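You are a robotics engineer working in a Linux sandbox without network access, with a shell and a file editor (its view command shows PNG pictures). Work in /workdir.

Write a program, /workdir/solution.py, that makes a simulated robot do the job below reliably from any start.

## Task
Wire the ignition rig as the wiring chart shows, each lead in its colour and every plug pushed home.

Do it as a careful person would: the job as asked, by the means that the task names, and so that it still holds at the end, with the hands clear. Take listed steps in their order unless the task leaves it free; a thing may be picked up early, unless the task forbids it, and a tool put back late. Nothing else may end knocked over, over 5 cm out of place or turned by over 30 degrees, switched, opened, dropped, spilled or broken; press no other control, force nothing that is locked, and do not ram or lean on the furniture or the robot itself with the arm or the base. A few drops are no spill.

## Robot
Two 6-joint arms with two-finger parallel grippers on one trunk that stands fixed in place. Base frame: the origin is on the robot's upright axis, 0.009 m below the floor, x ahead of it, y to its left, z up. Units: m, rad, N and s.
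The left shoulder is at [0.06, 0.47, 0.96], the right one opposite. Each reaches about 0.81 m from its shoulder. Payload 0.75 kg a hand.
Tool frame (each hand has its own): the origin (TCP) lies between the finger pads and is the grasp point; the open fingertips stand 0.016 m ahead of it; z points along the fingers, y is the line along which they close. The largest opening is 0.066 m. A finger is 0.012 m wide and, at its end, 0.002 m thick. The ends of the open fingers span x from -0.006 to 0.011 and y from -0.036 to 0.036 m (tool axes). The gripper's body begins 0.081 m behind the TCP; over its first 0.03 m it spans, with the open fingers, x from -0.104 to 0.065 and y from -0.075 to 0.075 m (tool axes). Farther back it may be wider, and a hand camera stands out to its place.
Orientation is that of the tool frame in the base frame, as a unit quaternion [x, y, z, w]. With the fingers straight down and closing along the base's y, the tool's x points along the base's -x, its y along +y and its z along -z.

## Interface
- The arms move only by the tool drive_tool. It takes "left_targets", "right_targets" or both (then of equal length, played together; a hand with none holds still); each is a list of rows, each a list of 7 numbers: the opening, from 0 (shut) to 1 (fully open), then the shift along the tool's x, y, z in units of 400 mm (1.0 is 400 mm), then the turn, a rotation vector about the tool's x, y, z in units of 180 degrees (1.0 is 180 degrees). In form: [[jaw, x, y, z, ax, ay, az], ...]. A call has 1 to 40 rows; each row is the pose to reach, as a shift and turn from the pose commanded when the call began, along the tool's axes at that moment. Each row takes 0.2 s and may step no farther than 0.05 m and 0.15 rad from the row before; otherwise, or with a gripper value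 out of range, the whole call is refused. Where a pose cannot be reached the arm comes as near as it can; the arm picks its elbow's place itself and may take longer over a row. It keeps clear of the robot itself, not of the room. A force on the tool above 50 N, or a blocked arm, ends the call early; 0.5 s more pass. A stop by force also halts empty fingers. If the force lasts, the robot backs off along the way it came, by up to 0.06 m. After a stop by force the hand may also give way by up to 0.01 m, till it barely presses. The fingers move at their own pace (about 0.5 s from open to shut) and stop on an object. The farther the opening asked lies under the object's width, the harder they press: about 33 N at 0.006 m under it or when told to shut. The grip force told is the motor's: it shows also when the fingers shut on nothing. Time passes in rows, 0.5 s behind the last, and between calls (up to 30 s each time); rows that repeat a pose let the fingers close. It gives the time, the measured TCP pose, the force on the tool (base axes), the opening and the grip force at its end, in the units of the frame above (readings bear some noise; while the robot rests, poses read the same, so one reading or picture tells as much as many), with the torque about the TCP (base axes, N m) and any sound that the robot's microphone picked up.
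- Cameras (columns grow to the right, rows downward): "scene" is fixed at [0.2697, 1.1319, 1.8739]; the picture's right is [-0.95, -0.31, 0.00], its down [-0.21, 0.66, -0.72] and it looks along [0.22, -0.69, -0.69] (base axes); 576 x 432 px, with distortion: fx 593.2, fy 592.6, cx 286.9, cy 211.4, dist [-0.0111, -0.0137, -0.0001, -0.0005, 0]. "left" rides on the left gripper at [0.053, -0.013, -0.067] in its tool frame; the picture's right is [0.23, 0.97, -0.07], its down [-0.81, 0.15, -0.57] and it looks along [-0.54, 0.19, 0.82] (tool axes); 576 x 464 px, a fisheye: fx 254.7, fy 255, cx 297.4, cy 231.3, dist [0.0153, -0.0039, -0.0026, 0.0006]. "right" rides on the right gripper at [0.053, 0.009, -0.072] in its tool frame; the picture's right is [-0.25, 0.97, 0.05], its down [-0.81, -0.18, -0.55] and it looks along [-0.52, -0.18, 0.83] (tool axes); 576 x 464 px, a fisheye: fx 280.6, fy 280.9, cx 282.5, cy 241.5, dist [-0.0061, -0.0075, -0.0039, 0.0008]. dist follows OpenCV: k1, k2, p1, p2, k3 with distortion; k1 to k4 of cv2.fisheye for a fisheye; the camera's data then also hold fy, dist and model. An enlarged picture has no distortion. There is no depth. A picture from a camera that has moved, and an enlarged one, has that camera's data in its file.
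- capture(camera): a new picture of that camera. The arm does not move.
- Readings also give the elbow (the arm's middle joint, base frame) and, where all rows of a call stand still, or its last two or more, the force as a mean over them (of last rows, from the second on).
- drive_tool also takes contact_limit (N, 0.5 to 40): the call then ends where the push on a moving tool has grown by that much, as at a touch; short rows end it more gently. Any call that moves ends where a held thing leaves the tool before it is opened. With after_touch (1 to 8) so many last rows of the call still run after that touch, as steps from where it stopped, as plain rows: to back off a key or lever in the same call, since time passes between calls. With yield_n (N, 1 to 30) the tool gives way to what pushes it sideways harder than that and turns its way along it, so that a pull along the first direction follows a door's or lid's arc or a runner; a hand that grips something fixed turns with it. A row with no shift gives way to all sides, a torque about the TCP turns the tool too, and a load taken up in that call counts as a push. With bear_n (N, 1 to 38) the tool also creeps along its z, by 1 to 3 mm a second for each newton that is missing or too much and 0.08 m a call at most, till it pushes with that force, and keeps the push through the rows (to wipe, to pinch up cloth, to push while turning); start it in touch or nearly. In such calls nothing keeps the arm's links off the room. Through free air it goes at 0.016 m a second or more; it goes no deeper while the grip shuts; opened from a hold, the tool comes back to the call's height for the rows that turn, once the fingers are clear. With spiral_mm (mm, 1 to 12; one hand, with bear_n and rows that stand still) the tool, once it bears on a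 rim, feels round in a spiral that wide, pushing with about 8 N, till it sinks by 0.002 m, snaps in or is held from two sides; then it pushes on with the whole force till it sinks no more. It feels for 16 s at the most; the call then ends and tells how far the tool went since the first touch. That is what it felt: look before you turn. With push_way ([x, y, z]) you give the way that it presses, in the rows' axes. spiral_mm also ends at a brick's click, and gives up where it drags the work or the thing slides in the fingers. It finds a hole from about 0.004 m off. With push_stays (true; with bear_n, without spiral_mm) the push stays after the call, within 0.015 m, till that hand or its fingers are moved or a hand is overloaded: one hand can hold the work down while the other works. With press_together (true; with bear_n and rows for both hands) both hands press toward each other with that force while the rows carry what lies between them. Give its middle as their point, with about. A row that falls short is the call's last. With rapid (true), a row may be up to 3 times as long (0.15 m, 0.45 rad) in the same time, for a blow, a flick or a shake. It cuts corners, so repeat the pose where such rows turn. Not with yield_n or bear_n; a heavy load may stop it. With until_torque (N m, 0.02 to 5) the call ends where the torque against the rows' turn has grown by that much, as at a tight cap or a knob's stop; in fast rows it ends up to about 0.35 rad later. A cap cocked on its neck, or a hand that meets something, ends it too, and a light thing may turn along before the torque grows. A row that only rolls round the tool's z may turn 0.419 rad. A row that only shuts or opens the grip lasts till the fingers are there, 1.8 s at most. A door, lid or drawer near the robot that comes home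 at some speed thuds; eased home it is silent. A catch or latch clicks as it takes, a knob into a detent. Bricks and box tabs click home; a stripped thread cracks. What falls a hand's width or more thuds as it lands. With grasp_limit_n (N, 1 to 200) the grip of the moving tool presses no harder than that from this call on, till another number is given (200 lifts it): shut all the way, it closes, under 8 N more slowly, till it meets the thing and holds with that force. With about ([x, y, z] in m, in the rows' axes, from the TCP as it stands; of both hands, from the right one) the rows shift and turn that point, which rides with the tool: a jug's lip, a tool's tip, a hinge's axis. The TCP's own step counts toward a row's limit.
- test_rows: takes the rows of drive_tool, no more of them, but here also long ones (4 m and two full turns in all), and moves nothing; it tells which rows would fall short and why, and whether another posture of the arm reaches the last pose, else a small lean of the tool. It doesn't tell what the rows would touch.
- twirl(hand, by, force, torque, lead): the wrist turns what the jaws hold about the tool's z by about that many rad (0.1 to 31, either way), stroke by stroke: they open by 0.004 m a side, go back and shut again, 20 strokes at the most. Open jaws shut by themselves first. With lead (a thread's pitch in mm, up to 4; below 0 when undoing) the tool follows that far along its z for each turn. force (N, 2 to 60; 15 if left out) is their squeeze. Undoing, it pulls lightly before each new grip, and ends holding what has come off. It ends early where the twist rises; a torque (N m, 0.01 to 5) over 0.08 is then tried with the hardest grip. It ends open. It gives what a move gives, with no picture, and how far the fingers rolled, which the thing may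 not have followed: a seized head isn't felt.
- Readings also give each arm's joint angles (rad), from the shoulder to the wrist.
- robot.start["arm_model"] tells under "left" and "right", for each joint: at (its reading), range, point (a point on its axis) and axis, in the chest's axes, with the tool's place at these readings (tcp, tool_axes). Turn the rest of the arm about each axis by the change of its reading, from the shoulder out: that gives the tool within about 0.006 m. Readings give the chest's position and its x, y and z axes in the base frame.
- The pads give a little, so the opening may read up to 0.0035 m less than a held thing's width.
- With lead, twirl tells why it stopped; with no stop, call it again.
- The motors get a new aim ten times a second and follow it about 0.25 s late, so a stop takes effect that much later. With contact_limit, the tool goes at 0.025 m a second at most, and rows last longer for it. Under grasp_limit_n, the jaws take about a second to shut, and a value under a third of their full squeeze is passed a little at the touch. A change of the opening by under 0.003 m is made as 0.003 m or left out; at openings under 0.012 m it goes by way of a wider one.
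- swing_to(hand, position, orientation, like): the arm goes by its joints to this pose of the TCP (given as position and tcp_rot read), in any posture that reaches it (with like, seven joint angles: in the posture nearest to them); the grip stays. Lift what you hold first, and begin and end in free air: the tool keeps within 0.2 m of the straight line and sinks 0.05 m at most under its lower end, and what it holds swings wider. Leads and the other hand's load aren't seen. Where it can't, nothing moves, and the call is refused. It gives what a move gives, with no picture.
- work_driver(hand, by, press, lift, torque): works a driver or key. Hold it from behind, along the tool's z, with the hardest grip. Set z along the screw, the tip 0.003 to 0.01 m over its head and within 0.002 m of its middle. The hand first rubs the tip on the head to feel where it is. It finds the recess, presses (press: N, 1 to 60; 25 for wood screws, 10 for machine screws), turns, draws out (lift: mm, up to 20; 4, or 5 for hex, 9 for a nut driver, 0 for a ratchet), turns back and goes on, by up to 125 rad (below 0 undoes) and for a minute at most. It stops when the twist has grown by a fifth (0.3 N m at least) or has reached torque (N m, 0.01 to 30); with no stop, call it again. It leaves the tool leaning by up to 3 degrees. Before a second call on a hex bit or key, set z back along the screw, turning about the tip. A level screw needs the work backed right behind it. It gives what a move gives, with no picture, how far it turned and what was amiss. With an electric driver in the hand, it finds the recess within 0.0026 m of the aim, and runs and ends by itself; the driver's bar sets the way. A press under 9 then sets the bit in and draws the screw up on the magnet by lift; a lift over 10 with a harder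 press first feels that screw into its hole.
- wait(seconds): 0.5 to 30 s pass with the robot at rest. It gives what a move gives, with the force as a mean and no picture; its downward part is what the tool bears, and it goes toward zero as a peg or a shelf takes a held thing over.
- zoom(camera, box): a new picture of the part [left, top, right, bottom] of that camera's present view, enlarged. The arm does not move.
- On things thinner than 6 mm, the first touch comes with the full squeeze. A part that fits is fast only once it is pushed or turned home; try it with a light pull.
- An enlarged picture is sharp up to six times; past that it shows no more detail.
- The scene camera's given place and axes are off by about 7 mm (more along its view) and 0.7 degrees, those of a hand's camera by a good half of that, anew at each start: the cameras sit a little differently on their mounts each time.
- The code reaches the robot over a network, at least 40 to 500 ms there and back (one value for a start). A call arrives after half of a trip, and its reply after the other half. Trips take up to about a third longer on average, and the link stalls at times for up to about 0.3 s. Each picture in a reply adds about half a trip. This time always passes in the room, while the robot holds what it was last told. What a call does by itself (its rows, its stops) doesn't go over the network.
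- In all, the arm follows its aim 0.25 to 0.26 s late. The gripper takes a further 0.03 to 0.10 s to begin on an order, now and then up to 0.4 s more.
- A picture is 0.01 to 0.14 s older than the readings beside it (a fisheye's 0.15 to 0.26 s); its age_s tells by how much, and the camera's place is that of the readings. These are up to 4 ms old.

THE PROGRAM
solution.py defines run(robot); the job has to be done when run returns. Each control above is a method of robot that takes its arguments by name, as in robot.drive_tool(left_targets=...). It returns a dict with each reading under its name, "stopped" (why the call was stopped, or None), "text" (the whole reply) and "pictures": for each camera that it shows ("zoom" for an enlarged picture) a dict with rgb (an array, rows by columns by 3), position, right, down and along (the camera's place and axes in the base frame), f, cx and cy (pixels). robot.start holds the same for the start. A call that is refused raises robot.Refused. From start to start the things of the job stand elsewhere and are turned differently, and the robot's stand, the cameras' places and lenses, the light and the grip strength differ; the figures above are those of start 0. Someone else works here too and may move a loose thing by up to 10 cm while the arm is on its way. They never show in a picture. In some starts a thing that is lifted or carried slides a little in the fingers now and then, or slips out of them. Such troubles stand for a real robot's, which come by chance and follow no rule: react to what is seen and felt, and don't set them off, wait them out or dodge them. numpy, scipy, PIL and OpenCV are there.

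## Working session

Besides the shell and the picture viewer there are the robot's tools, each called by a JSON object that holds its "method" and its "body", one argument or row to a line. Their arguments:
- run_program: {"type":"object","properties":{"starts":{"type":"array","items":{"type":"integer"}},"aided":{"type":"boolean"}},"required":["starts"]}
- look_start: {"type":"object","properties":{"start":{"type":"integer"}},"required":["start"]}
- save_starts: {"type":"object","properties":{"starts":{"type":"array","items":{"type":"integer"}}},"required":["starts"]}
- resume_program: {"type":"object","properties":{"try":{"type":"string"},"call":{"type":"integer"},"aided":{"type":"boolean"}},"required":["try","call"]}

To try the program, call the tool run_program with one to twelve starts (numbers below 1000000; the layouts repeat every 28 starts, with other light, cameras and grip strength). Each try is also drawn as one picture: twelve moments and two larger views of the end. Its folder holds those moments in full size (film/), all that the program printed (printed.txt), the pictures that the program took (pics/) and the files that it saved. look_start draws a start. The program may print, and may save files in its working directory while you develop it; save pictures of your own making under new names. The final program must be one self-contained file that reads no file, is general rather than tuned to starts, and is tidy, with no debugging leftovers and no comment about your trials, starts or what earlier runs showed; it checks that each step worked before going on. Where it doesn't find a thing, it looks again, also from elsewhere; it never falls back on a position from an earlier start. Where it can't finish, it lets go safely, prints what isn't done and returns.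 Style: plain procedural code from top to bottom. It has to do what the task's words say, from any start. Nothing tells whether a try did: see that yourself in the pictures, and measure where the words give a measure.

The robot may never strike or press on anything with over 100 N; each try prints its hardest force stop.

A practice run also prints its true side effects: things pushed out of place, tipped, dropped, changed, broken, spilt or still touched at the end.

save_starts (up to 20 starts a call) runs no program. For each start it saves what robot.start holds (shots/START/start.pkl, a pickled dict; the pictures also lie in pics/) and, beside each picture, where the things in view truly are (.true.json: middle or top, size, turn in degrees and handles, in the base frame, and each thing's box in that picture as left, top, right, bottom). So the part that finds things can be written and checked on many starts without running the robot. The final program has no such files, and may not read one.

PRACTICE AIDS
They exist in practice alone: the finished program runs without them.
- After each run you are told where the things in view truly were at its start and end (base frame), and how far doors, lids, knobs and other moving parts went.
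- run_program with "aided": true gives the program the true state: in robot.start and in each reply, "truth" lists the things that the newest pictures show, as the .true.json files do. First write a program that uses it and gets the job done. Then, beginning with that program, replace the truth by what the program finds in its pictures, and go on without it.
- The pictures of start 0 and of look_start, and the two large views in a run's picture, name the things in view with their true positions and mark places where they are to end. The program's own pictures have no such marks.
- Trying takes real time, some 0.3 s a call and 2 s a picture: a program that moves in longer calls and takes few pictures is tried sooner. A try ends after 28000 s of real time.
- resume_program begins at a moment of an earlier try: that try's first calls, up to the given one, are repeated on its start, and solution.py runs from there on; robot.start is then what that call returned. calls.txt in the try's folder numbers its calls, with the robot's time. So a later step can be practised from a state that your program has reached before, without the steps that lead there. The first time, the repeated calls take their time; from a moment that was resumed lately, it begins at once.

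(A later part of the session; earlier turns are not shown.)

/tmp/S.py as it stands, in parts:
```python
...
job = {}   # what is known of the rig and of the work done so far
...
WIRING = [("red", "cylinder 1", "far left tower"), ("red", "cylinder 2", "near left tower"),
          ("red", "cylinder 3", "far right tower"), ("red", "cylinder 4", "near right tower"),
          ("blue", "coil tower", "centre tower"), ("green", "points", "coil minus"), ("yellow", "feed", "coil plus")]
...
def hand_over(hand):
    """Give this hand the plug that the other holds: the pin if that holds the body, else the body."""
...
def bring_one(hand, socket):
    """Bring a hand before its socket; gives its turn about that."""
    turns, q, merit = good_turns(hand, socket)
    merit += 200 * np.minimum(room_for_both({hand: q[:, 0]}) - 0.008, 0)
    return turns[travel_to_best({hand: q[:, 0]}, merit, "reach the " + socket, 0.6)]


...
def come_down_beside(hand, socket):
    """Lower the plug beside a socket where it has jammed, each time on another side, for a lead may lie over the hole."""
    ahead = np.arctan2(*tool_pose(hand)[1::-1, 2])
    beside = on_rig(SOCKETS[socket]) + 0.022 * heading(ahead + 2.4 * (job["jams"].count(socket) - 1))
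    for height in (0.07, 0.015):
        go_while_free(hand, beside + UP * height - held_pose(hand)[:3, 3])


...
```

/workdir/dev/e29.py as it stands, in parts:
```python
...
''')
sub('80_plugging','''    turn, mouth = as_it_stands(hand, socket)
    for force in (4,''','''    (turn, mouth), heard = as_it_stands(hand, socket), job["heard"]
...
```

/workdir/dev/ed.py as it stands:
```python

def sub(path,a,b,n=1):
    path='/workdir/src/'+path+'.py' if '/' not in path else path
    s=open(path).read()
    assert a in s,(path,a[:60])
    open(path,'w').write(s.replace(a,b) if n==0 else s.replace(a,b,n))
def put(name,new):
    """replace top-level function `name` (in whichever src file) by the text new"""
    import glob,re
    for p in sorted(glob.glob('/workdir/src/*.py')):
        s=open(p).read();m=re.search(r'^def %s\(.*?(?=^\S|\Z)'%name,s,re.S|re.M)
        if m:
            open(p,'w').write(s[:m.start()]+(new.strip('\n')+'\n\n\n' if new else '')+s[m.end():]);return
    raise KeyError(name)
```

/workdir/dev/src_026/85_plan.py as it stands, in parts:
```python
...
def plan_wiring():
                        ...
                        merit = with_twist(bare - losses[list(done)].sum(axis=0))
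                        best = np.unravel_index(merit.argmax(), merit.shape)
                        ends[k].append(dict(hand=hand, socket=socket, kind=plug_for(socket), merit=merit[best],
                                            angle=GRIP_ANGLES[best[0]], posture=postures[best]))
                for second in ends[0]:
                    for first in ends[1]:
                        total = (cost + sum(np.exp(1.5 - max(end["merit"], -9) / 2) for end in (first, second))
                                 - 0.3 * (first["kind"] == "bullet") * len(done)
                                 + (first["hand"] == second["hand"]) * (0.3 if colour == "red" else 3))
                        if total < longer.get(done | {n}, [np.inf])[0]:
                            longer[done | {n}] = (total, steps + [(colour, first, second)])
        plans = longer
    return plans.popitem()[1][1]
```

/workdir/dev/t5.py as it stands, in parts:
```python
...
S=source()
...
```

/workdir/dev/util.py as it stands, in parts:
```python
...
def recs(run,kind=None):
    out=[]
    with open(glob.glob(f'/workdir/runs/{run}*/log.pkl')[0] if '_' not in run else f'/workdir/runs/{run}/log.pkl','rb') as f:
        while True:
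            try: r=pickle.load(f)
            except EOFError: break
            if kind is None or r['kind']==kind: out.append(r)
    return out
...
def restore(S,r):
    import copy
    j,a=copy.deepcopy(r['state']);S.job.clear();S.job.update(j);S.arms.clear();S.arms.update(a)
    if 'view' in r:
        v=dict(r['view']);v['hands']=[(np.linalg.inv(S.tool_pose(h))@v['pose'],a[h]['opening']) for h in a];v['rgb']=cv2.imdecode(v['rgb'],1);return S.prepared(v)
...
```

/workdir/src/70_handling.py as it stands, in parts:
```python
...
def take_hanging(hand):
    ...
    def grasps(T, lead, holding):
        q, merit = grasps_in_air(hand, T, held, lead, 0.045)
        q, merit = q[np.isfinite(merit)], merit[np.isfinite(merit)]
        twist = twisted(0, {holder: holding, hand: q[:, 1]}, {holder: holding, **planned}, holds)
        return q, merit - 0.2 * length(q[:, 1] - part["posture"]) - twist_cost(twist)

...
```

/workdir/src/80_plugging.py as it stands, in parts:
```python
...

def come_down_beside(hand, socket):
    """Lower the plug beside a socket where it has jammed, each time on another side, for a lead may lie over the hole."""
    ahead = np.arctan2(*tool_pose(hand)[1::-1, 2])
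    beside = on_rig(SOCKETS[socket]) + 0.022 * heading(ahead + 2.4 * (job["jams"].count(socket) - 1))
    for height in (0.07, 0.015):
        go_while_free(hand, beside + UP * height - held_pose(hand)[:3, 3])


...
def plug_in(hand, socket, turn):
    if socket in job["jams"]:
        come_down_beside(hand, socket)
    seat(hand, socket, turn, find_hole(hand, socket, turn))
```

View /workdir/v/views.png

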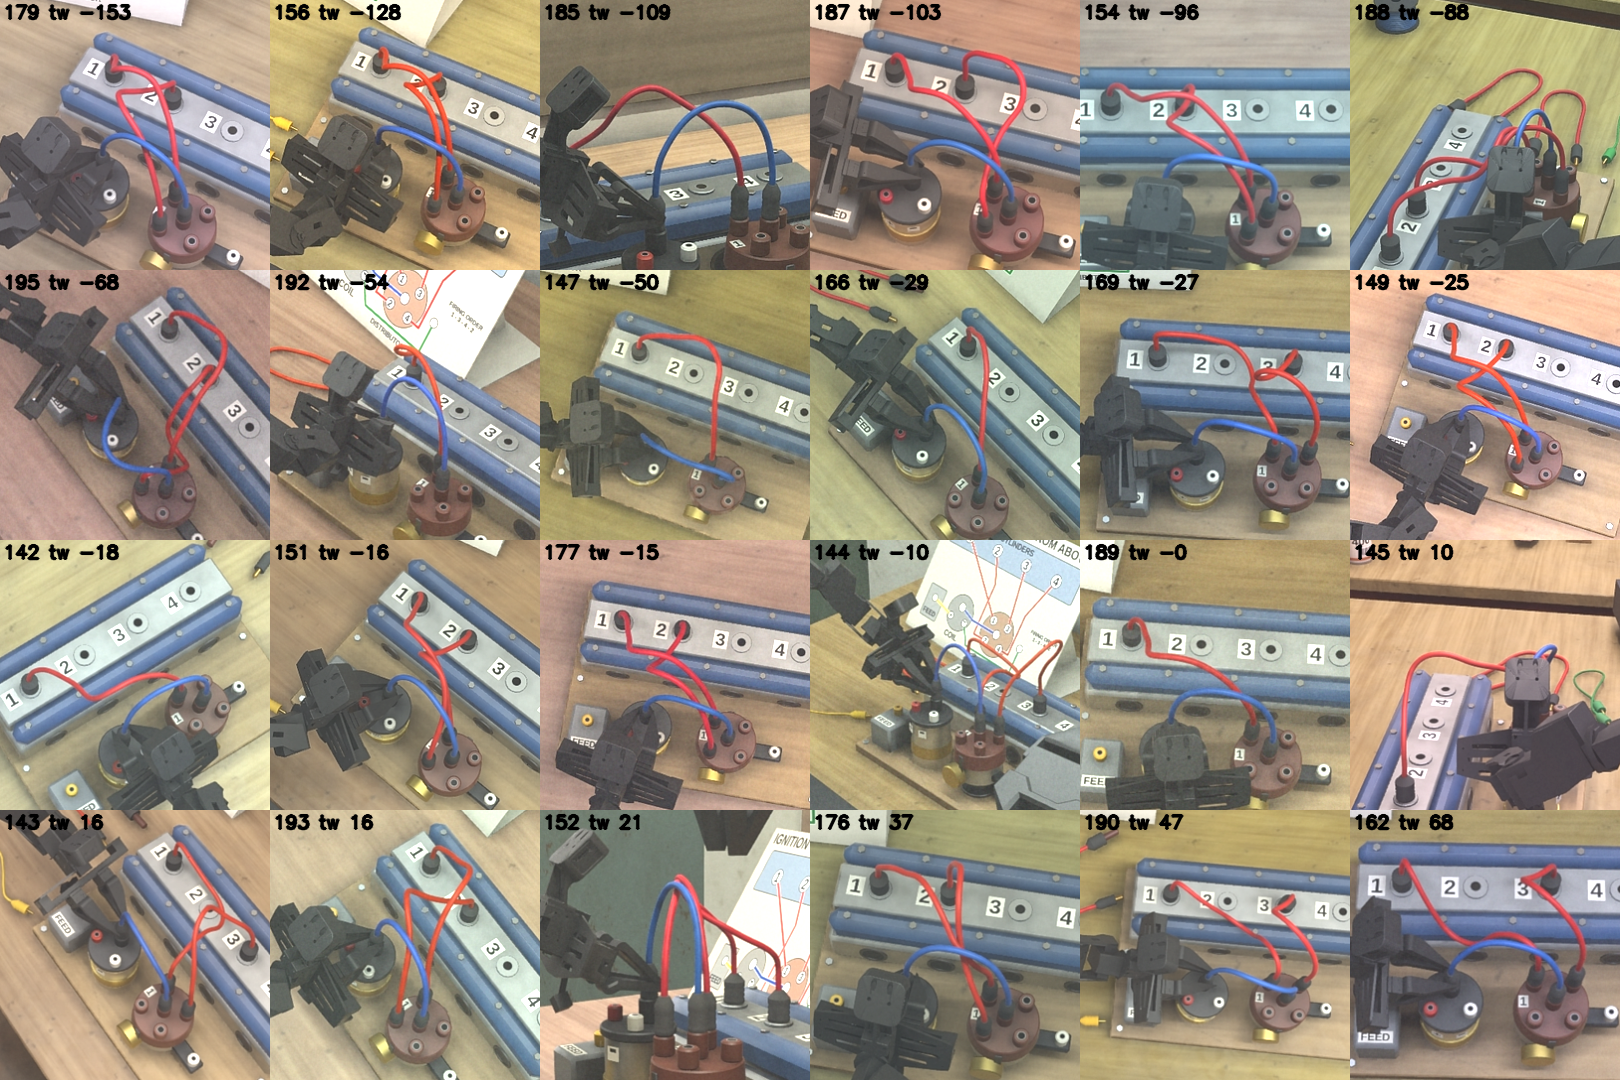

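```bash
cd /workdir/dev; python3 - <<'E'
from ed import *
put('come_down_beside','')
sub('80_plugging','''    if socket in job["jams"]:
        come_down_beside(hand, socket)
''','')
put('twist_cost','''
def covers_next(sockets, plugged):
    """Whether the lead between these sockets may sag over a hole that is still open, and get under the plug there."""
    return "cylinder 1" in sockets and "cylinder 2" not in plugged


def twist_cost(twist):
    """A lead that is twisted by much more than a quarter turn throws loops; a little twist keeps it off the next hole."""
    cost = 0.7 * np.maximum(np.abs(twist) - 0.8, 0) ** 2
    return cost + 2.5 * np.clip(1.3 - twist, 0, 1.4) * covers_next(job["sockets"], job["plugged"])
''')
sub('85_plan','''                                 + (first["hand"] == second["hand"]) * (0.3 if colour == "red" else 3))''','''                                 + (first["hand"] == second["hand"]) * (0.3 if colour == "red" else 3)
                                 + 1.5 * covers_next(sockets, [WIRING[k][1] for k in done]))''')
E
cat t5.py | head -70; sed -n '/MARK wire red/,/MARK wire blue/p' ../runs/026_start169/log.txt | grep "MARK\|twist" | sed -n 9,32p | cut -c1-80
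```

```text
# offline smoke test of planning-only functions with stubbed motion
from util import *
import time
S=source()
V=len(sys.argv)>2
r=[x for x in recs('010_start18','mark') if x['name']=='cal'][0]
RIGS=pickle.load(open('rigs.pkl','rb'))
rng=np.random.default_rng(1);dist=[0];NM=[0];TW=[]
def move(goals,pace=1,give=0):
    S.job['twist']=S.twisted(S.job['twist'],{},goals);NM[0]+=1
    for h,q in goals.items():
        dist[0]+=S.length(q-S.arms[h]['q']);S.arms[h]['q']=np.array(q)
        if V: print('   move',h,S.tool_pose(h)[:3,3].round(2),'z',S.tool_pose(h)[:3,2].round(1),'x',S.tool_pose(h)[:3,0].round(1),np.round(q,1))
S.move=move
def set_jaw(h,o,**k): S.arms[h]['jaw']=o; S.arms[h]['opening']=o if o else S.arms[h]['opening']-.009
S.set_jaw=set_jaw
S.check_hold=lambda *h:1
S.wait=lambda s:None
def take(hand,plug,held,before,*a):
    S.travel({hand:before})
    grasp=S.pose(S.axes(plug["pose"][:3, 2], S.tool_pose(hand, before)[:3, 1]), plug["pose"][:3, 3]) @ np.linalg.inv(held)
    S.move_to(hand,grasp);set_jaw(hand,S.width_at(plug['kind'],S.is_by_pin(plug['kind'],held))+.007); set_jaw(hand,0); S.arms[hand]['holds']=dict(kind=plug['kind'],pose=held,by_pin=S.is_by_pin(plug['kind'],held))
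S.take=take
S.look=lambda *a:None
S.follow_rig=lambda h:S.watch(h,S.on_rig([-.07,0,.1]),.16,.32,S.heading(0))
def plugs_near(v,kind,colour,near):
    return [dict(kind=kind,pose=S.pose(S.axes([*rng.normal(0,.45 if colour=='red' else .1,2),-1],[0,1,0]),near-S.UP*.03+rng.normal(0,.025,3)))] if S.holders() else []
S.plugs_near=plugs_near;S.at_rest=lambda h,p,r:p
S.refit=lambda v,p,*a:p;S.refit_freely=lambda v,p:p;S.colour_of=lambda *a:None
LY=[]
def mk(kind,colour,lead,x,y,head):
    way=S.heading(head+S.job['rig'][3]);LY.append(dict(kind=kind,colour=colour,lead=lead,fit=.95,pose=S.pose(S.axes(way,S.UP),S.on_rig([x,y,S.PLUGS[kind]['radius']])+way*.035)))
def scatter():
    LY.clear()
    for sd in (1,-1):
        for k,x in enumerate((-.07,.045)):
            a=-sd*1.57+rng.normal(0,.4);mk('long','red',(sd,k),x,.29*sd,a);mk('short','red',(sd,k),x-.05,.29*sd,a)
        for x in (-.19,-.27): mk('bullet','yellow' if sd>0 else 'green',sd,x,.28*sd,-sd*1.57+rng.normal(0,.4))
        mk('short','blue',0,-.28,.13*sd,sd*1.57+rng.normal(0,.3))
S.plugs_on_bench=lambda v,t:[p for p in LY if S.length(S.grip_point(p)-t)<.19]
def close_on(h,kind,T):
    held=np.linalg.inv(S.tool_pose(h))@T;held=S.pose(S.axes(held[:3,2]*[1,0,1],[0,1,0]),held[:3,3]*[1,0,1]);bp=S.is_by_pin(kind,held)
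    S.arms[h].update(jaw=0,opening=S.width_at(kind,bp)-.002,holds=dict(kind=kind,pose=held,by_pin=bp))
    p=min(LY,key=lambda p:S.length(p['pose'][:3,3]-T[:3,3]));LY[:]=[o for o in LY if o['lead']!=p['lead']];print('[%s%s %.0f]'%(kind,' pin'*int(bp),1e3*S.bite_of(held)),end='')
S.close_on=close_on
_ld=S.lay_down
def lay_down(h):
    kind=S.arms[h]['holds']['kind'];_ld(h);sd=S.SIDE[h];k=rng.random();c=S.job['colour']
    n=np.clip(S.length((S.on_rig([-.04,.31*sd,0])-S.arms[h]['shoulder'])[:2])-.52,0,.1);mk(kind,c,k,-.24,(.4+n)*sd,2.7*sd);mk({'short':'long','long':'short'}[kind] if c=='red' else kind,c,k,-.06-.7*n,(.33+.7*n)*sd,-.4*sd+rng.normal(0,.6))
S.lay_down=lay_down
def plug_in(h,s,turn):
    S.move_to(h,S.over_socket(h,s,turn,-S.measure(S.plug_for(s),'pin')));print('<%.0f>'%np.degrees(S.job['twist']),end='');TW.append(np.degrees(abs(S.job['twist'])))
    S.seat(h,s,turn,None)
S.push_home=lambda *a:True;S.bear=lambda *a:None
S.plug_in=plug_in
for n in ('pick_up','take_hanging','let_hang','bring_both','bring_one','hand_over','lay_down'):
    def w(*a,f=getattr(S,n),n=n):
        t=time.time();dist[0]=0;print(n[:8],*[x[0].upper() for x in a[:1] if isinstance(x,str)],end='\n' if V else '');r=f(*a);print('(%.0f); '%dist[0],end='');return r
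    setattr(S,n,w)
_tr=S.travel
def travel(goals,pace=1):
    try: _tr(goals,pace)
    except S.Trouble:
        for h,g in goals.items() if V else ():
            way=S.way_between(h,S.arms[h]['q'],g,np.linspace(0,1,9));ends=S.lead_ends({h:way});P={k:S.arms[k]['q'] for k in S.HANDS};P[h]=way
            mm=lambda v:np.round(v*1000).astype(int)
            print('\n  FAIL',sys._getframe(1).f_code.co_name,h,way[0].round(1),g.round(1),S.tool_pose(h,way[[0,-1]])[:,:3,3].round(2).tolist(),'room',mm(S.room_for(h,way)),'arms',mm(S.apart(*S.balls('left',P['left']),*S.balls('right',P['right']))),*(('unw',mm(S.unwound(h,way,-S.UP)),'palm',mm(S.past_palm(h,way,S.lead_from(ends)))) if S.arms[h]['holds'] else ()))
        raise
S.travel=travel
for s in map(int,sys.argv[1].split(',')):
[102 241s r320]   twist -34
[102 241s r320] MARK plug_in right far right tower
[116 254s r353] MARK push_home right far right tower
[124 272s r384]   twist -49
[124 272s r384] MARK plug_in left cylinder 3
[130 278s r401] MARK push_home left cylinder 3
[141 302s r445] MARK wire red
[141 302s r445] MARK find_plug 
[146 311s r458] MARK pick_up left
[158 328s r477] MARK hold_up left
[161 340s r502] MARK hand_over right
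[177 387s r574] MARK take_hanging left
[178 388s r576] MARK hold_up right
[201 430s r648] MARK bring_both left far left tower
[203 442s r676]   twist 183
[203 442s r676] MARK plug_in left far left tower
[210 449s r691] MARK push_home left far left tower
[219 466s r721] MARK hand_over left
[241 547s r878]   twist -27
[241 547s r878] MARK plug_in left cylinder 1
[248 554s r894] MARK push_home left cylinder 1
[259 577s r934] MARK wire blue
[336 722s r1184] MARK wire red
[336 722s r1184] MARK find_plug 
```

```bash
cd /workdir/dev; sed -n '70,$p' t5.py; (sed -n '1,69p' t5.py | sed 's/^V=.*/V=0/'; cat <<'E'
for run in sys.argv[1:]:
    M=recs(run,'mark');m=[r for r in M if r['name']=='plug_in left cylinder 1'][0]
    r=[r for r in M if r['name'].startswith('hand_over') and r['n']<m['n']][-1]
    restore(S,r);S.job['jams']=[];print(run,'was %.0f before %.0f'%(np.degrees(m['state'][0].get('twist',0)),np.degrees(S.job.setdefault('twist',0))),end=' ')
    S.hand_over('left');print('mid %.0f'%np.degrees(S.job['twist']),end=' ');S.bring_one('left','cylinder 1');print('now %.0f'%np.degrees(S.job['twist']))
E
) > t46.py; python3 t46.py 026_start169 025_start143 025_start144 026_start190 025_start162
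```

```text
for s in map(int,sys.argv[1].split(',')):
    restore(S,r);print('\nSTART',s)
    for h in S.HANDS: S.arms[h].update(trim=np.zeros((2,6)),holds=None)
    S.job.update(robot=type('R',(),dict(Refused=KeyError)),loose=set(),twist=0,heard='',plugged=[],sockets=[],lying=[],tried=[],leads=np.zeros((0,3)),setbacks=0,chance=np.random.default_rng(0),rig=np.array(RIGS[s]))
    scatter()
    for step in S.plan_wiring():
        print('\n',step[0],end=': ')
        try: S.wire(*step)
        except S.Trouble as e:
            print('TROUBLE',e,end='')
            for h in S.HANDS: S.arms[h].update(holds=None,q=S.rest_posture(h))
            S.job['plugged']=list({*S.job['plugged'],*S.job['sockets']})

print('\nMOVES',NM,'twist',np.percentile(TW,[50,75,90,100]).round(),'cpu',time.process_time())
026_start169 was -27 before 122 hand_ove L(8); mid 79 bring_on L(4); now 101
025_start143 was 16 before 56 hand_ove L(8); mid 40 bring_on L(4); now 100
025_start144 was -10 before 51 hand_ove L(7); mid 43 bring_on L(4); now 110
026_start190 was 47 before 39 hand_ove L(7); mid 65 bring_on L(4); now 123
025_start162 was 68 before 41 hand_ove L(8); mid 25 bring_on L(4); now 82
```

```bash
cd /workdir/dev; sed -i 's/2.5 \* np.clip(1.3 - twist, 0, 1.4)/2.5 * np.clip(1 - twist, 0, 1.4)/' ../src/55_room.py; sed -i 's/tried=\[\],leads/tried=[],jams=[],leads/' t5.py; (python3 t46.py 026_start169 025_start143 025_start144 026_start190 025_start162 > /tmp/a; python3 t5.py 26 >> /tmp/a) & python3 t5.py 7,1 > /tmp/b; wait; cat /tmp/a /tmp/b | cut -c1-250; python3 names.py; ./build.sh dev/dbg.py; rm -rf src_030; cp -r ../src src_030
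```

```text
026_start169 was -27 before 122 hand_ove L(8); mid 79 bring_on L(4); now 101
025_start143 was 16 before 56 hand_ove L(8); mid 40 bring_on L(4); now 100
025_start144 was -10 before 51 hand_ove L(7); mid 43 bring_on L(4); now 110
026_start190 was 47 before 39 hand_ove L(8); mid 8 bring_on L(4); now 110
025_start162 was 68 before 41 hand_ove L(8); mid 25 bring_on L(4); now 82

START 26

 red: pick_up L[long pin 8](3); take_han R(5); bring_bo R(4); <-58>hand_ove R(12); bring_on R(1); <92>
 red: pick_up L[long 5](2); hand_ove R(8); hand_ove L(7); take_han R(9); bring_bo R(4); <-24>bring_on L(1); <-77>
 blue: pick_up R[short 8](5); take_han L(3); bring_bo R(6); <36>bring_on L(2); <-142>
 red: pick_up R[long 8](3); hand_ove L(8); take_han R(6); bring_bo R(8); <-31>hand_ove R(7); bring_on R(4); <-6>
 red: pick_up R[long 11](2); hand_ove L(10); take_han R(5); bring_bo R(6); <-75>hand_ove R(8); bring_on R(4); <-23>
 green: pick_up R[bullet 8](3); take_han L(10); bring_bo L(2); <-7>bring_on R(2); <15>
 yellow: pick_up L[bullet 8](2); take_han R(8); bring_bo R(1); <61>bring_on L(2); <17>
MOVES [207] twist [ 34.  72.  88. 142.] cpu 66.903605428

START 7

 red: pick_up L[long pin 8](4); hand_ove R(6); take_han L(7); bring_bo L(4); <63>bring_on R(1); <119>
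 red: pick_up L[long 7](3); take_han R(11); bring_bo R(4); <33>bring_on L(2); <-36>
 blue: pick_up L[short 7](4); take_han R(7); bring_bo R(3); <-44>bring_on L(2); <-42>
 red: pick_up R[long 8](3); hand_ove L(8); take_han R(6); bring_bo R(5); <-31>hand_ove R(11); bring_on R(2); <75>
 red: pick_up R[long 8](3); hand_ove L(9); take_han R(5); bring_bo R(5); <-98>hand_ove R(10); bring_on R(2); <28>
 yellow: pick_up L[bullet 7](2); take_han R(8); bring_bo R(9); <64>bring_on L(1); <65>
 green: pick_up R[bullet 6](3); hand_ove L(5); hand_ove R(4); take_han L(7); bring_bo L(1); <26>bring_on R(3); <-23>
START 1

 red: pick_up R[long pin 8](3); hand_ove L(7); take_han R(5); bring_bo R(4); <4>bring_on L(1); <-35>
 red: pick_up L[long 8](3); hand_ove R(8); take_han L(7); bring_bo L(6); <86>hand_ove L(12); bring_on L(2); <61>
 blue: pick_up L[short 8](4); take_han R(7); bring_bo R(3); <61>bring_on L(2); <51>
 red: pick_up R[long 5](2); hand_ove L(9); hand_ove R(6); take_han L(6); bring_bo L(10); <-52>bring_on R(1); <-6>
 red: pick_up L[long 8](2); hand_ove R(9); take_han L(8); bring_bo L(4); <29>hand_ove L(7); bring_on L(4); <28>
 yellow: pick_up L[bullet 7](3); take_han R(8); bring_bo R(9); <83>bring_on L(1); <119>
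 green: pick_up R[bullet 8](3); take_han L(8); bring_bo L(3); <19>bring_on R(1); <34>
MOVES [453] twist [ 43.  64.  90. 119.] cpu 128.781697287
unused ['run'] lines 2348
```

{"method": "run_program", "body": {
  "starts": [197,199,200,218,222,198,201,203,213,220,196,202]
}}

```text
start 197: the program ran to its end; ended at 1798 s after 887 calls; force stops 0; side effects: none; picture: runs/030_start197/film.png
truly, at the start (base frame, m): red plug lead middle [0.597, 0.514, 0.754]; short black plug middle [0.553, 0.416, 0.758], turned 79.0 degrees; long black plug middle [0.603, 0.4, 0.76], turned 42.0 degrees; red plug lead middle [0.531, 0.48, 0.76]; short black plug middle [0.437, 0.435, 0.758], turned 130.0 degrees; long black plug middle [0.447, 0.41, 0.76], turned 180.0 degrees; red plug lead middle [0.581, -0.252, 0.758]; short black plug middle [0.487, -0.213, 0.757], turned 48.0 degrees; long black plug middle [0.497, -0.172, 0.76], turned -29.0 degrees; red plug lead middle [0.641, -0.251, 0.754]; short black plug middle [0.637, -0.144, 0.757], turned 80.0 degrees; long black plug middle [0.689, -0.148, 0.76], turned 119.0 degrees; blue coil lead middle [0.364, 0.037, 0.754]; short black plug middle [0.318, 0.172, 0.757], turned -143.0 degrees; short black plug middle [0.393, -0.104, 0.757], turned -127.0 degrees; yellow wire middle [0.25, 0.285, 0.751]
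truly, at the end (base frame, m): red plug lead middle [0.515, 0.117, 0.966]; short black plug middle [0.443, 0.065, 0.888], turned -27.0 degrees; long black plug middle [0.601, 0.152, 0.857], turned 111.0 degrees; red plug lead middle [0.514, 0.166, 0.902]; short black plug middle [0.486, 0.071, 0.888], turned 128.0 degrees; long black plug middle [0.59, 0.237, 0.856], turned 84.0 degrees; red plug lead middle [0.549, 0.046, 0.96]; short black plug middle [0.491, 0.028, 0.888], turned -145.0 degrees; long black plug middle [0.611, 0.066, 0.856], turned 145.0 degrees; red plug lead middle [0.549, 0.023, 0.964]; short black plug middle [0.448, 0.023, 0.889], turned 133.0 degrees; long black plug middle [0.621, -0.02, 0.857], turned -33.0 degrees; blue coil lead middle [0.469, 0.105, 0.972]; short black plug middle [0.465, 0.163, 0.898], turned -5.0 degrees; short black plug middle [0.467, 0.047, 0.894], turned 177.0 degrees; yellow wire middle [0.411, 0.204, 0.925]

start 199: the program ran to its end; ended at 1923 s after 847 calls; force stops 0; side effects: none; picture: runs/030_start199/film.png
truly, at the start (base frame, m): red plug lead middle [0.53, 0.529, 0.736]; short black plug middle [0.513, 0.417, 0.74], turned 65.0 degrees; long black plug middle [0.586, 0.427, 0.742], turned 134.0 degrees; red plug lead middle [0.37, 0.494, 0.737]; short black plug middle [0.409, 0.398, 0.74], turned -13.0 degrees; long black plug middle [0.46, 0.416, 0.742], turned 55.0 degrees; red plug lead middle [0.56, -0.298, 0.736]; short black plug middle [0.487, -0.219, 0.74], turned 92.0 degrees; long black plug middle [0.528, -0.187, 0.742], turned 169.0 degrees; red plug lead middle [0.705, -0.267, 0.736]; short black plug middle [0.65, -0.174, 0.74], turned 79.0 degrees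; long black plug middle [0.698, -0.152, 0.742], turned 156.0 degrees; blue coil lead middle [0.296, 0.206, 0.736]; short black plug middle [0.26, 0.345, 0.74], turned -163.0 degrees; short black plug middle [0.325, 0.064, 0.74], turned -179.0 degrees; yellow wire middle [0.31, 0.441, 0.734]
truly, at the end (base frame, m): red plug lead middle [0.482, 0.146, 0.933]; short black plug middle [0.418, 0.073, 0.879], turned -175.0 degrees; long black plug middle [0.584, 0.171, 0.845], turned 165.0 degrees; red plug lead middle [0.514, 0.17, 0.896]; short black plug middle [0.464, 0.08, 0.879], turned 119.0 degrees; long black plug middle [0.57, 0.262, 0.845], turned 130.0 degrees; red plug lead middle [0.549, 0.023, 0.938]; short black plug middle [0.471, 0.034, 0.879], turned 4.0 degrees; long black plug middle [0.598, 0.079, 0.845], turned 150.0 degrees; red plug lead middle [0.526, -0.009, 0.958]; short black plug middle [0.425, 0.027, 0.879], turned 9.0 degrees; long black plug middle [0.612, -0.012, 0.845], turned -120.0 degrees; blue coil lead middle [0.444, 0.113, 0.964]; short black plug middle [0.439, 0.178, 0.89], turned -45.0 degrees; short black plug middle [0.444, 0.054, 0.886], turned 110.0 degrees; yellow wire middle [0.404, 0.241, 0.933]

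start 200: the program ran to its end; ended at 2342 s after 942 calls; force stops 0; side effects: none; picture: runs/030_start200/film.png
truly, at the start (base frame, m): red plug lead middle [0.639, 0.495, 0.737]; short black plug middle [0.566, 0.403, 0.74], turned 60.0 degrees; long black plug middle [0.659, 0.377, 0.743], turned 57.0 degrees; red plug lead middle [0.412, 0.509, 0.737]; short black plug middle [0.452, 0.414, 0.74], turned -177.0 degrees; long black plug middle [0.503, 0.432, 0.743], turned 95.0 degrees; red plug lead middle [0.369, -0.266, 0.737]; short black plug middle [0.419, -0.165, 0.74], turned 87.0 degrees; long black plug middle [0.461, -0.204, 0.743], turned 166.0 degrees; red plug lead middle [0.653, -0.254, 0.737]; short black plug middle [0.652, -0.147, 0.74], turned 51.0 degrees; long black plug middle [0.705, -0.152, 0.743], turned 120.0 degrees; blue coil lead middle [0.283, 0.133, 0.737]; short black plug middle [0.28, 0.279, 0.74], turned -22.0 degrees; short black plug middle [0.271, -0.011, 0.74], turned -126.0 degrees; yellow wire middle [0.332, 0.459, 0.735]
truly, at the end (base frame, m): red plug lead middle [0.502, 0.103, 0.946]; short black plug middle [0.407, 0.088, 0.875], turned 99.0 degrees; long black plug middle [0.576, 0.163, 0.842], turned -175.0 degrees; red plug lead middle [0.492, 0.182, 0.9]; short black plug middle [0.451, 0.09, 0.874], turned 110.0 degrees; long black plug middle [0.572, 0.252, 0.842], turned 68.0 degrees; red plug lead middle [0.521, 0.045, 0.96]; short black plug middle [0.453, 0.046, 0.874], turned -57.0 degrees; long black plug middle [0.579, 0.075, 0.842], turned 166.0 degrees; red plug lead middle [0.487, -0.005, 0.936]; short black plug middle [0.409, 0.044, 0.874], turned -20.0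 degrees; long black plug middle [0.583, -0.014, 0.842], turned 19.0 degrees; blue coil lead middle [0.441, 0.125, 0.959]; short black plug middle [0.438, 0.186, 0.886], turned -83.0 degrees; short black plug middle [0.43, 0.067, 0.881], turned 136.0 degrees; yellow wire middle [0.4, 0.216, 0.863]

start 218: the program ran to its end; ended at 2433 s after 1043 calls; force stops 0; side effects: none; picture: runs/030_start218/film.png
truly, at the start (base frame, m): red plug lead middle [0.515, 0.563, 0.745]; short black plug middle [0.503, 0.442, 0.748], turned 45.0 degrees; long black plug middle [0.618, 0.492, 0.751], turned 178.0 degrees; red plug lead middle [0.412, 0.524, 0.745]; short black plug middle [0.383, 0.423, 0.748], turned 146.0 degrees; long black plug middle [0.415, 0.409, 0.751], turned 27.0 degrees; red plug lead middle [0.574, -0.249, 0.748]; short black plug middle [0.476, -0.203, 0.749], turned 50.0 degrees; long black plug middle [0.508, -0.151, 0.752], turned 20.0 degrees; red plug lead middle [0.61, -0.219, 0.745]; short black plug middle [0.56, -0.123, 0.748], turned 110.0 degrees; long black plug middle [0.609, -0.103, 0.751], turned 149.0 degrees; blue coil lead middle [0.26, 0.147, 0.745]; short black plug middle [0.262, 0.292, 0.748], turned 104.0 degrees; short black plug middle [0.266, 0.004, 0.748], turned -160.0 degrees; yellow wire middle [0.281, 0.484, 0.743]
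truly, at the end (base frame, m): red plug lead middle [0.478, 0.136, 0.955]; short black plug middle [0.385, 0.1, 0.887], turned 111.0 degrees; long black plug middle [0.542, 0.21, 0.853], turned 138.0 degrees; red plug lead middle [0.495, 0.193, 0.943]; short black plug middle [0.43, 0.111, 0.887], turned 82.0 degrees; long black plug middle [0.521, 0.299, 0.853], turned 158.0 degrees; red plug lead middle [0.49, 0.132, 0.946]; short black plug middle [0.441, 0.066, 0.887], turned 109.0 degrees; long black plug middle [0.563, 0.12, 0.853], turned 127.0 degrees; red plug lead middle [0.497, 0.054, 0.968]; short black plug middle [0.396, 0.055, 0.887], turned -165.0 degrees; long black plug middle [0.584, 0.031, 0.854], turned -29.0 degrees; blue coil lead middle [0.407, 0.146, 0.973]; short black plug middle [0.413, 0.083, 0.893], turned 70.0 degrees; short black plug middle [0.397, 0.205, 0.899], turned 118.0 degrees; yellow wire middle [0.369, 0.257, 0.871]

start 222: the program ran to its end; ended at 1970 s after 908 calls; force stops 0; side effects: none; picture: runs/030_start222/film.png
truly, at the start (base frame, m): red plug lead middle [0.637, 0.234, 0.751]; short black plug middle [0.636, 0.127, 0.754], turned 144.0 degrees; long black plug middle [0.699, 0.136, 0.757], turned 79.0 degrees; red plug lead middle [0.541, 0.228, 0.751]; short black plug middle [0.511, 0.122, 0.754], turned 56.0 degrees; long black plug middle [0.599, 0.123, 0.757], turned 147.0 degrees; red plug lead middle [0.498, -0.509, 0.751]; short black plug middle [0.402, -0.445, 0.754], turned 177.0 degrees; long black plug middle [0.525, -0.382, 0.757], turned 135.0 degrees; red plug lead middle [0.582, -0.564, 0.751]; short black plug middle [0.548, -0.463, 0.754], turned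 131.0 degrees; long black plug middle [0.599, -0.452, 0.757], turned 131.0 degrees; blue coil lead middle [0.348, -0.03, 0.751]; short black plug middle [0.378, 0.111, 0.754], turned 4.0 degrees; short black plug middle [0.326, -0.173, 0.754], turned 136.0 degrees; yellow wire middle [0.366, 0.165, 0.75]
truly, at the end (base frame, m): red plug lead middle [0.543, -0.151, 0.965]; short black plug middle [0.455, -0.163, 0.882], turned -10.0 degrees; long black plug middle [0.625, -0.118, 0.852], turned -143.0 degrees; red plug lead middle [0.553, -0.082, 0.958]; short black plug middle [0.497, -0.168, 0.882], turned -111.0 degrees; long black plug middle [0.636, -0.034, 0.851], turned 43.0 degrees; red plug lead middle [0.515, -0.277, 0.925]; short black plug middle [0.45, -0.206, 0.882], turned 52.0 degrees; long black plug middle [0.605, -0.286, 0.851], turned 90.0 degrees; red plug lead middle [0.558, -0.217, 0.97]; short black plug middle [0.492, -0.21, 0.882], turned 49.0 degrees; long black plug middle [0.615, -0.202, 0.852], turned 112.0 degrees; blue coil lead middle [0.492, -0.131, 0.967]; short black plug middle [0.499, -0.076, 0.892], turned -23.0 degrees; short black plug middle [0.473, -0.187, 0.889], turned 171.0 degrees; yellow wire middle [0.531, -0.031, 0.909]
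Another way out is tried: the right arm fell short.

start 198: the program ran to its end; ended at 2185 s after 1031 calls; force stops 0; side effects: none; picture: runs/030_start198/film.png
truly, at the start (base frame, m): red plug lead middle [0.731, 0.345, 0.749]; short black plug middle [0.683, 0.251, 0.753], turned 142.0 degrees; long black plug middle [0.725, 0.23, 0.755], turned 92.0 degrees; red plug lead middle [0.538, 0.3, 0.749]; short black plug middle [0.577, 0.198, 0.753], turned 113.0 degrees; long black plug middle [0.614, 0.22, 0.755], turned 34.0 degrees; red plug lead middle [0.434, -0.461, 0.749]; short black plug middle [0.416, -0.355, 0.753], turned 60.0 degrees; long black plug middle [0.469, -0.352, 0.755], turned 128.0 degrees; red plug lead middle [0.608, -0.462, 0.749]; short black plug middle [0.548, -0.358, 0.753], turned 166.0 degrees; long black plug middle [0.642, -0.355, 0.755], turned -59.0 degrees; blue coil lead middle [0.352, -0.085, 0.749]; short black plug middle [0.335, 0.057, 0.753], turned -177.0 degrees; short black plug middle [0.337, -0.229, 0.753], turned 29.0 degrees; yellow wire middle [0.415, 0.291, 0.748]
truly, at the end (base frame, m): red plug lead middle [0.554, -0.024, 0.948]; short black plug middle [0.471, -0.079, 0.886], turned 109.0 degrees; long black plug middle [0.623, 0.052, 0.854], turned 136.0 degrees; red plug lead middle [0.514, -0.051, 0.931]; short black plug middle [0.427, -0.071, 0.886], turned 0.0 degrees; long black plug middle [0.607, -0.035, 0.853], turned 36.0 degrees; red plug lead middle [0.53, -0.14, 0.971]; short black plug middle [0.463, -0.122, 0.886], turned 41.0 degrees; long black plug middle [0.591, -0.121, 0.854], turned 134.0 degrees; red plug lead middle [0.523, -0.136, 0.948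]; short black plug middle [0.419, -0.115, 0.886], turned 76.0 degrees; long black plug middle [0.575, -0.208, 0.854], turned -21.0 degrees; blue coil lead middle [0.463, -0.042, 0.971]; short black plug middle [0.478, 0.017, 0.896], turned -23.0 degrees; short black plug middle [0.445, -0.097, 0.892], turned -154.0 degrees; yellow wire middle [0.453, 0.064, 0.869]

start 201: the program ran to its end; ended at 1608 s after 775 calls; force stops 0; side effects: none; picture: runs/030_start201/film.png
truly, at the start (base frame, m): red plug lead middle [0.584, 0.268, 0.745]; short black plug middle [0.561, 0.169, 0.749], turned 100.0 degrees; long black plug middle [0.654, 0.176, 0.752], turned 152.0 degrees; red plug lead middle [0.571, 0.283, 0.751]; short black plug middle [0.466, 0.257, 0.749], turned -137.0 degrees; long black plug middle [0.483, 0.21, 0.752], turned -152.0 degrees; red plug lead middle [0.326, -0.407, 0.747]; short black plug middle [0.328, -0.301, 0.749], turned -3.0 degrees; long black plug middle [0.374, -0.303, 0.752], turned -102.0 degrees; red plug lead middle [0.387, -0.42, 0.748]; short black plug middle [0.453, -0.337, 0.749], turned -50.0 degrees; long black plug middle [0.486, -0.364, 0.752], turned -63.0 degrees; blue coil lead middle [0.284, 0.046, 0.746]; short black plug middle [0.308, 0.179, 0.749], turned -150.0 degrees; short black plug middle [0.26, -0.09, 0.749], turned -5.0 degrees; yellow wire middle [0.419, 0.343, 0.744]
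truly, at the end (base frame, m): red plug lead middle [0.45, -0.005, 0.944]; short black plug middle [0.362, -0.043, 0.883], turned 56.0 degrees; long black plug middle [0.543, -0.011, 0.851], turned 113.0 degrees; red plug lead middle [0.494, 0.008, 0.961]; short black plug middle [0.405, -0.052, 0.883], turned 39.0 degrees; long black plug middle [0.561, 0.075, 0.85], turned -66.0 degrees; red plug lead middle [0.465, -0.051, 0.932]; short black plug middle [0.395, -0.095, 0.883], turned 127.0 degrees; long black plug middle [0.525, -0.098, 0.85], turned 44.0 degrees; red plug lead middle [0.405, -0.17, 0.922]; short black plug middle [0.352, -0.086, 0.883], turned 61.0 degrees; long black plug middle [0.506, -0.184, 0.85], turned 86.0 degrees; blue coil lead middle [0.396, -0.009, 0.967]; short black plug middle [0.415, 0.044, 0.893], turned -94.0 degrees; short black plug middle [0.378, -0.069, 0.889], turned -158.0 degrees; yellow wire middle [0.444, 0.09, 0.919]

start 203: the program ran to its end; ended at 1948 s after 817 calls; force stops 0; side effects: none; picture: runs/030_start203/film.png
truly, at the start (base frame, m): red plug lead middle [0.65, 0.286, 0.744]; short black plug middle [0.613, 0.187, 0.747], turned 72.0 degrees; long black plug middle [0.663, 0.174, 0.749], turned 67.0 degrees; red plug lead middle [0.644, 0.262, 0.751]; short black plug middle [0.538, 0.258, 0.747], turned -166.0 degrees; long black plug middle [0.548, 0.201, 0.749], turned -171.0 degrees; red plug lead middle [0.353, -0.392, 0.745]; short black plug middle [0.387, -0.285, 0.747], turned 156.0 degrees; long black plug middle [0.469, -0.354, 0.749], turned 106.0 degrees; red plug lead middle [0.599, -0.444, 0.744]; short black plug middle [0.493, -0.418, 0.747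], turned -176.0 degrees; long black plug middle [0.535, -0.346, 0.749], turned 77.0 degrees; blue coil lead middle [0.322, -0.098, 0.744]; short black plug middle [0.349, 0.031, 0.747], turned -5.0 degrees; short black plug middle [0.281, -0.217, 0.747], turned -159.0 degrees; yellow wire middle [0.489, 0.339, 0.742]
truly, at the end (base frame, m): red plug lead middle [0.53, -0.047, 0.948]; short black plug middle [0.453, -0.093, 0.869], turned 17.0 degrees; long black plug middle [0.599, 0.021, 0.839], turned -161.0 degrees; red plug lead middle [0.496, -0.084, 0.933]; short black plug middle [0.413, -0.083, 0.869], turned -66.0 degrees; long black plug middle [0.58, -0.058, 0.839], turned 44.0 degrees; red plug lead middle [0.475, -0.161, 0.885]; short black plug middle [0.404, -0.123, 0.869], turned 80.0 degrees; long black plug middle [0.543, -0.216, 0.839], turned 41.0 degrees; red plug lead middle [0.512, -0.164, 0.897]; short black plug middle [0.444, -0.132, 0.869], turned 104.0 degrees; long black plug middle [0.562, -0.137, 0.839], turned 147.0 degrees; blue coil lead middle [0.453, -0.058, 0.951]; short black plug middle [0.464, -0.005, 0.879], turned -83.0 degrees; short black plug middle [0.428, -0.108, 0.875], turned -151.0 degrees; yellow wire middle [0.493, 0.035, 0.909]

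start 213: the program ran to its end; ended at 3030 s after 1231 calls; force stops 0; side effects: none; picture: runs/030_start213/film.png
truly, at the start (base frame, m): red plug lead middle [0.565, 0.297, 0.747]; short black plug middle [0.527, 0.18, 0.75], turned 80.0 degrees; long black plug middle [0.653, 0.207, 0.753], turned 148.0 degrees; red plug lead middle [0.473, 0.35, 0.747]; short black plug middle [0.423, 0.254, 0.75], turned 106.0 degrees; long black plug middle [0.471, 0.234, 0.753], turned 30.0 degrees; red plug lead middle [0.453, -0.451, 0.747]; short black plug middle [0.439, -0.351, 0.75], turned 13.0 degrees; long black plug middle [0.465, -0.334, 0.753], turned 134.0 degrees; red plug lead middle [0.58, -0.481, 0.747]; short black plug middle [0.555, -0.376, 0.75], turned 63.0 degrees; long black plug middle [0.607, -0.368, 0.753], turned 138.0 degrees; blue coil lead middle [0.269, -0.024, 0.747]; short black plug middle [0.276, 0.12, 0.75], turned 42.0 degrees; short black plug middle [0.248, -0.168, 0.75], turned 170.0 degrees; yellow wire middle [0.316, 0.316, 0.745]
truly, at the end (base frame, m): red plug lead middle [0.484, -0.015, 0.963]; short black plug middle [0.421, -0.099, 0.889], turned 67.0 degrees; long black plug middle [0.55, 0.065, 0.855], turned 106.0 degrees; red plug lead middle [0.458, -0.055, 0.961]; short black plug middle [0.375, -0.1, 0.889], turned 31.0 degrees; long black plug middle [0.551, -0.027, 0.855], turned 121.0 degrees; red plug lead middle [0.486, -0.147, 0.944]; short black plug middle [0.376, -0.146, 0.889], turned 60.0 degrees; long black plug middle [0.554, -0.21, 0.855], turned -6.0 degrees; red plug lead middle [0.493, -0.152, 0.972]; short black plug middle [0.421, -0.145, 0.889], turned 60.0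 degrees; long black plug middle [0.552, -0.119, 0.856], turned 137.0 degrees; blue coil lead middle [0.407, -0.063, 0.974]; short black plug middle [0.409, 0.0, 0.899], turned -89.0 degrees; short black plug middle [0.398, -0.123, 0.895], turned -75.0 degrees; yellow wire middle [0.421, 0.053, 0.93]

start 220: the program ran to its end; ended at 2086 s after 829 calls; force stops 0; side effects: none; picture: runs/030_start220/film.png
truly, at the start (base frame, m): red plug lead middle [0.576, 0.26, 0.746]; short black plug middle [0.568, 0.154, 0.749], turned 130.0 degrees; long black plug middle [0.621, 0.156, 0.752], turned 62.0 degrees; red plug lead middle [0.458, 0.283, 0.746]; short black plug middle [0.411, 0.18, 0.749], turned 47.0 degrees; long black plug middle [0.506, 0.173, 0.752], turned 5.0 degrees; red plug lead middle [0.355, -0.45, 0.746]; short black plug middle [0.356, -0.344, 0.749], turned 51.0 degrees; long black plug middle [0.408, -0.349, 0.752], turned 115.0 degrees; red plug lead middle [0.541, -0.433, 0.746]; short black plug middle [0.487, -0.334, 0.749], turned 133.0 degrees; long black plug middle [0.571, -0.319, 0.752], turned 130.0 degrees; blue coil lead middle [0.322, 0.053, 0.746]; short black plug middle [0.304, 0.196, 0.749], turned 130.0 degrees; short black plug middle [0.323, -0.092, 0.749], turned 69.0 degrees; yellow wire middle [0.356, 0.297, 0.744]
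truly, at the end (base frame, m): red plug lead middle [0.482, -0.006, 0.954]; short black plug middle [0.421, -0.082, 0.879], turned -8.0 degrees; long black plug middle [0.564, 0.052, 0.847], turned 105.0 degrees; red plug lead middle [0.459, -0.04, 0.952]; short black plug middle [0.379, -0.076, 0.879], turned -16.0 degrees; long black plug middle [0.552, -0.033, 0.847], turned 111.0 degrees; red plug lead middle [0.471, -0.125, 0.936]; short black plug middle [0.373, -0.118, 0.879], turned 121.0 degrees; long black plug middle [0.529, -0.203, 0.848], turned 22.0 degrees; red plug lead middle [0.475, -0.149, 0.892]; short black plug middle [0.416, -0.124, 0.879], turned 111.0 degrees; long black plug middle [0.541, -0.118, 0.847], turned 53.0 degrees; blue coil lead middle [0.416, -0.043, 0.963]; short black plug middle [0.425, 0.012, 0.889], turned -8.0 degrees; short black plug middle [0.397, -0.1, 0.885], turned -154.0 degrees; yellow wire middle [0.427, 0.066, 0.932]

start 196: the program ran to its end; ended at 2082 s after 879 calls; force stops 0; side effects: none; picture: runs/030_start196/film.png
truly, at the start (base frame, m): red plug lead middle [0.649, 0.389, 0.756]; short black plug middle [0.636, 0.287, 0.758], turned 159.0 degrees; long black plug middle [0.675, 0.276, 0.76], turned 128.0 degrees; red plug lead middle [0.596, 0.404, 0.756]; short black plug middle [0.523, 0.323, 0.757], turned 133.0 degrees; long black plug middle [0.569, 0.294, 0.76], turned -117.0 degrees; red plug lead middle [0.375, -0.354, 0.754]; short black plug middle [0.342, -0.236, 0.757], turned 161.0 degrees; long black plug middle [0.473, -0.272, 0.76], turned -25.0 degrees; red plug lead middle [0.541, -0.416, 0.754]; short black plug middle [0.519, -0.311, 0.757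], turned 63.0 degrees; long black plug middle [0.572, -0.306, 0.76], turned 130.0 degrees; blue coil lead middle [0.354, 0.092, 0.754]; short black plug middle [0.383, 0.213, 0.758], turned -78.0 degrees; short black plug middle [0.261, 0.003, 0.757], turned -56.0 degrees; yellow wire middle [0.472, 0.418, 0.753]
truly, at the end (base frame, m): red plug lead middle [0.53, 0.049, 0.963]; short black plug middle [0.461, -0.02, 0.89], turned 10.0 degrees; long black plug middle [0.621, 0.099, 0.858], turned 119.0 degrees; red plug lead middle [0.503, 0.021, 0.961]; short black plug middle [0.419, -0.009, 0.89], turned -68.0 degrees; long black plug middle [0.6, 0.014, 0.858], turned 111.0 degrees; red plug lead middle [0.529, -0.024, 0.949]; short black plug middle [0.45, -0.063, 0.89], turned 86.0 degrees; long black plug middle [0.578, -0.071, 0.858], turned -8.0 degrees; red plug lead middle [0.505, -0.076, 0.945]; short black plug middle [0.408, -0.052, 0.89], turned 69.0 degrees; long black plug middle [0.556, -0.156, 0.858], turned 25.0 degrees; blue coil lead middle [0.455, 0.019, 0.972]; short black plug middle [0.434, -0.036, 0.896], turned 35.0 degrees; short black plug middle [0.475, 0.075, 0.901], turned 163.0 degrees; yellow wire middle [0.511, 0.117, 0.92]

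start 202: the program ran to its end; ended at 1922 s after 787 calls; force stops 0; side effects: none; picture: runs/030_start202/film.png
truly, at the start (base frame, m): red plug lead middle [0.538, 0.4, 0.746]; short black plug middle [0.443, 0.346, 0.749], turned -34.0 degrees; long black plug middle [0.484, 0.294, 0.752], turned 115.0 degrees; red plug lead middle [0.316, 0.429, 0.746]; short black plug middle [0.357, 0.329, 0.749], turned 157.0 degrees; long black plug middle [0.403, 0.353, 0.752], turned 171.0 degrees; red plug lead middle [0.57, -0.333, 0.752]; short black plug middle [0.483, -0.27, 0.749], turned 38.0 degrees; long black plug middle [0.514, -0.232, 0.752], turned -47.0 degrees; red plug lead middle [0.623, -0.346, 0.747]; short black plug middle [0.595, -0.249, 0.75], turned -170.0 degrees; long black plug middle [0.636, -0.229, 0.752], turned 34.0 degrees; blue coil lead middle [0.281, 0.07, 0.746]; short black plug middle [0.273, 0.216, 0.749], turned 64.0 degrees; short black plug middle [0.278, -0.077, 0.749], turned 67.0 degrees; yellow wire middle [0.229, 0.379, 0.744]
truly, at the end (base frame, m): red plug lead middle [0.5, 0.095, 0.952]; short black plug middle [0.428, 0.018, 0.888], turned 51.0 degrees; long black plug middle [0.529, 0.201, 0.854], turned 167.0 degrees; red plug lead middle [0.453, 0.076, 0.963]; short black plug middle [0.383, 0.01, 0.888], turned -83.0 degrees; long black plug middle [0.545, 0.111, 0.854], turned 89.0 degrees; red plug lead middle [0.506, -0.011, 0.975]; short black plug middle [0.436, -0.027, 0.889], turned 117.0 degrees; long black plug middle [0.561, 0.02, 0.854], turned 114.0 degrees; red plug lead middle [0.488, -0.079, 0.956]; short black plug middle [0.391, -0.035, 0.888], turned 74.0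 degrees; long black plug middle [0.577, -0.07, 0.854], turned 113.0 degrees; blue coil lead middle [0.409, 0.053, 0.974]; short black plug middle [0.4, 0.114, 0.899], turned -1.0 degrees; short black plug middle [0.409, -0.009, 0.895], turned -152.0 degrees; yellow wire middle [0.353, 0.183, 0.94]
```

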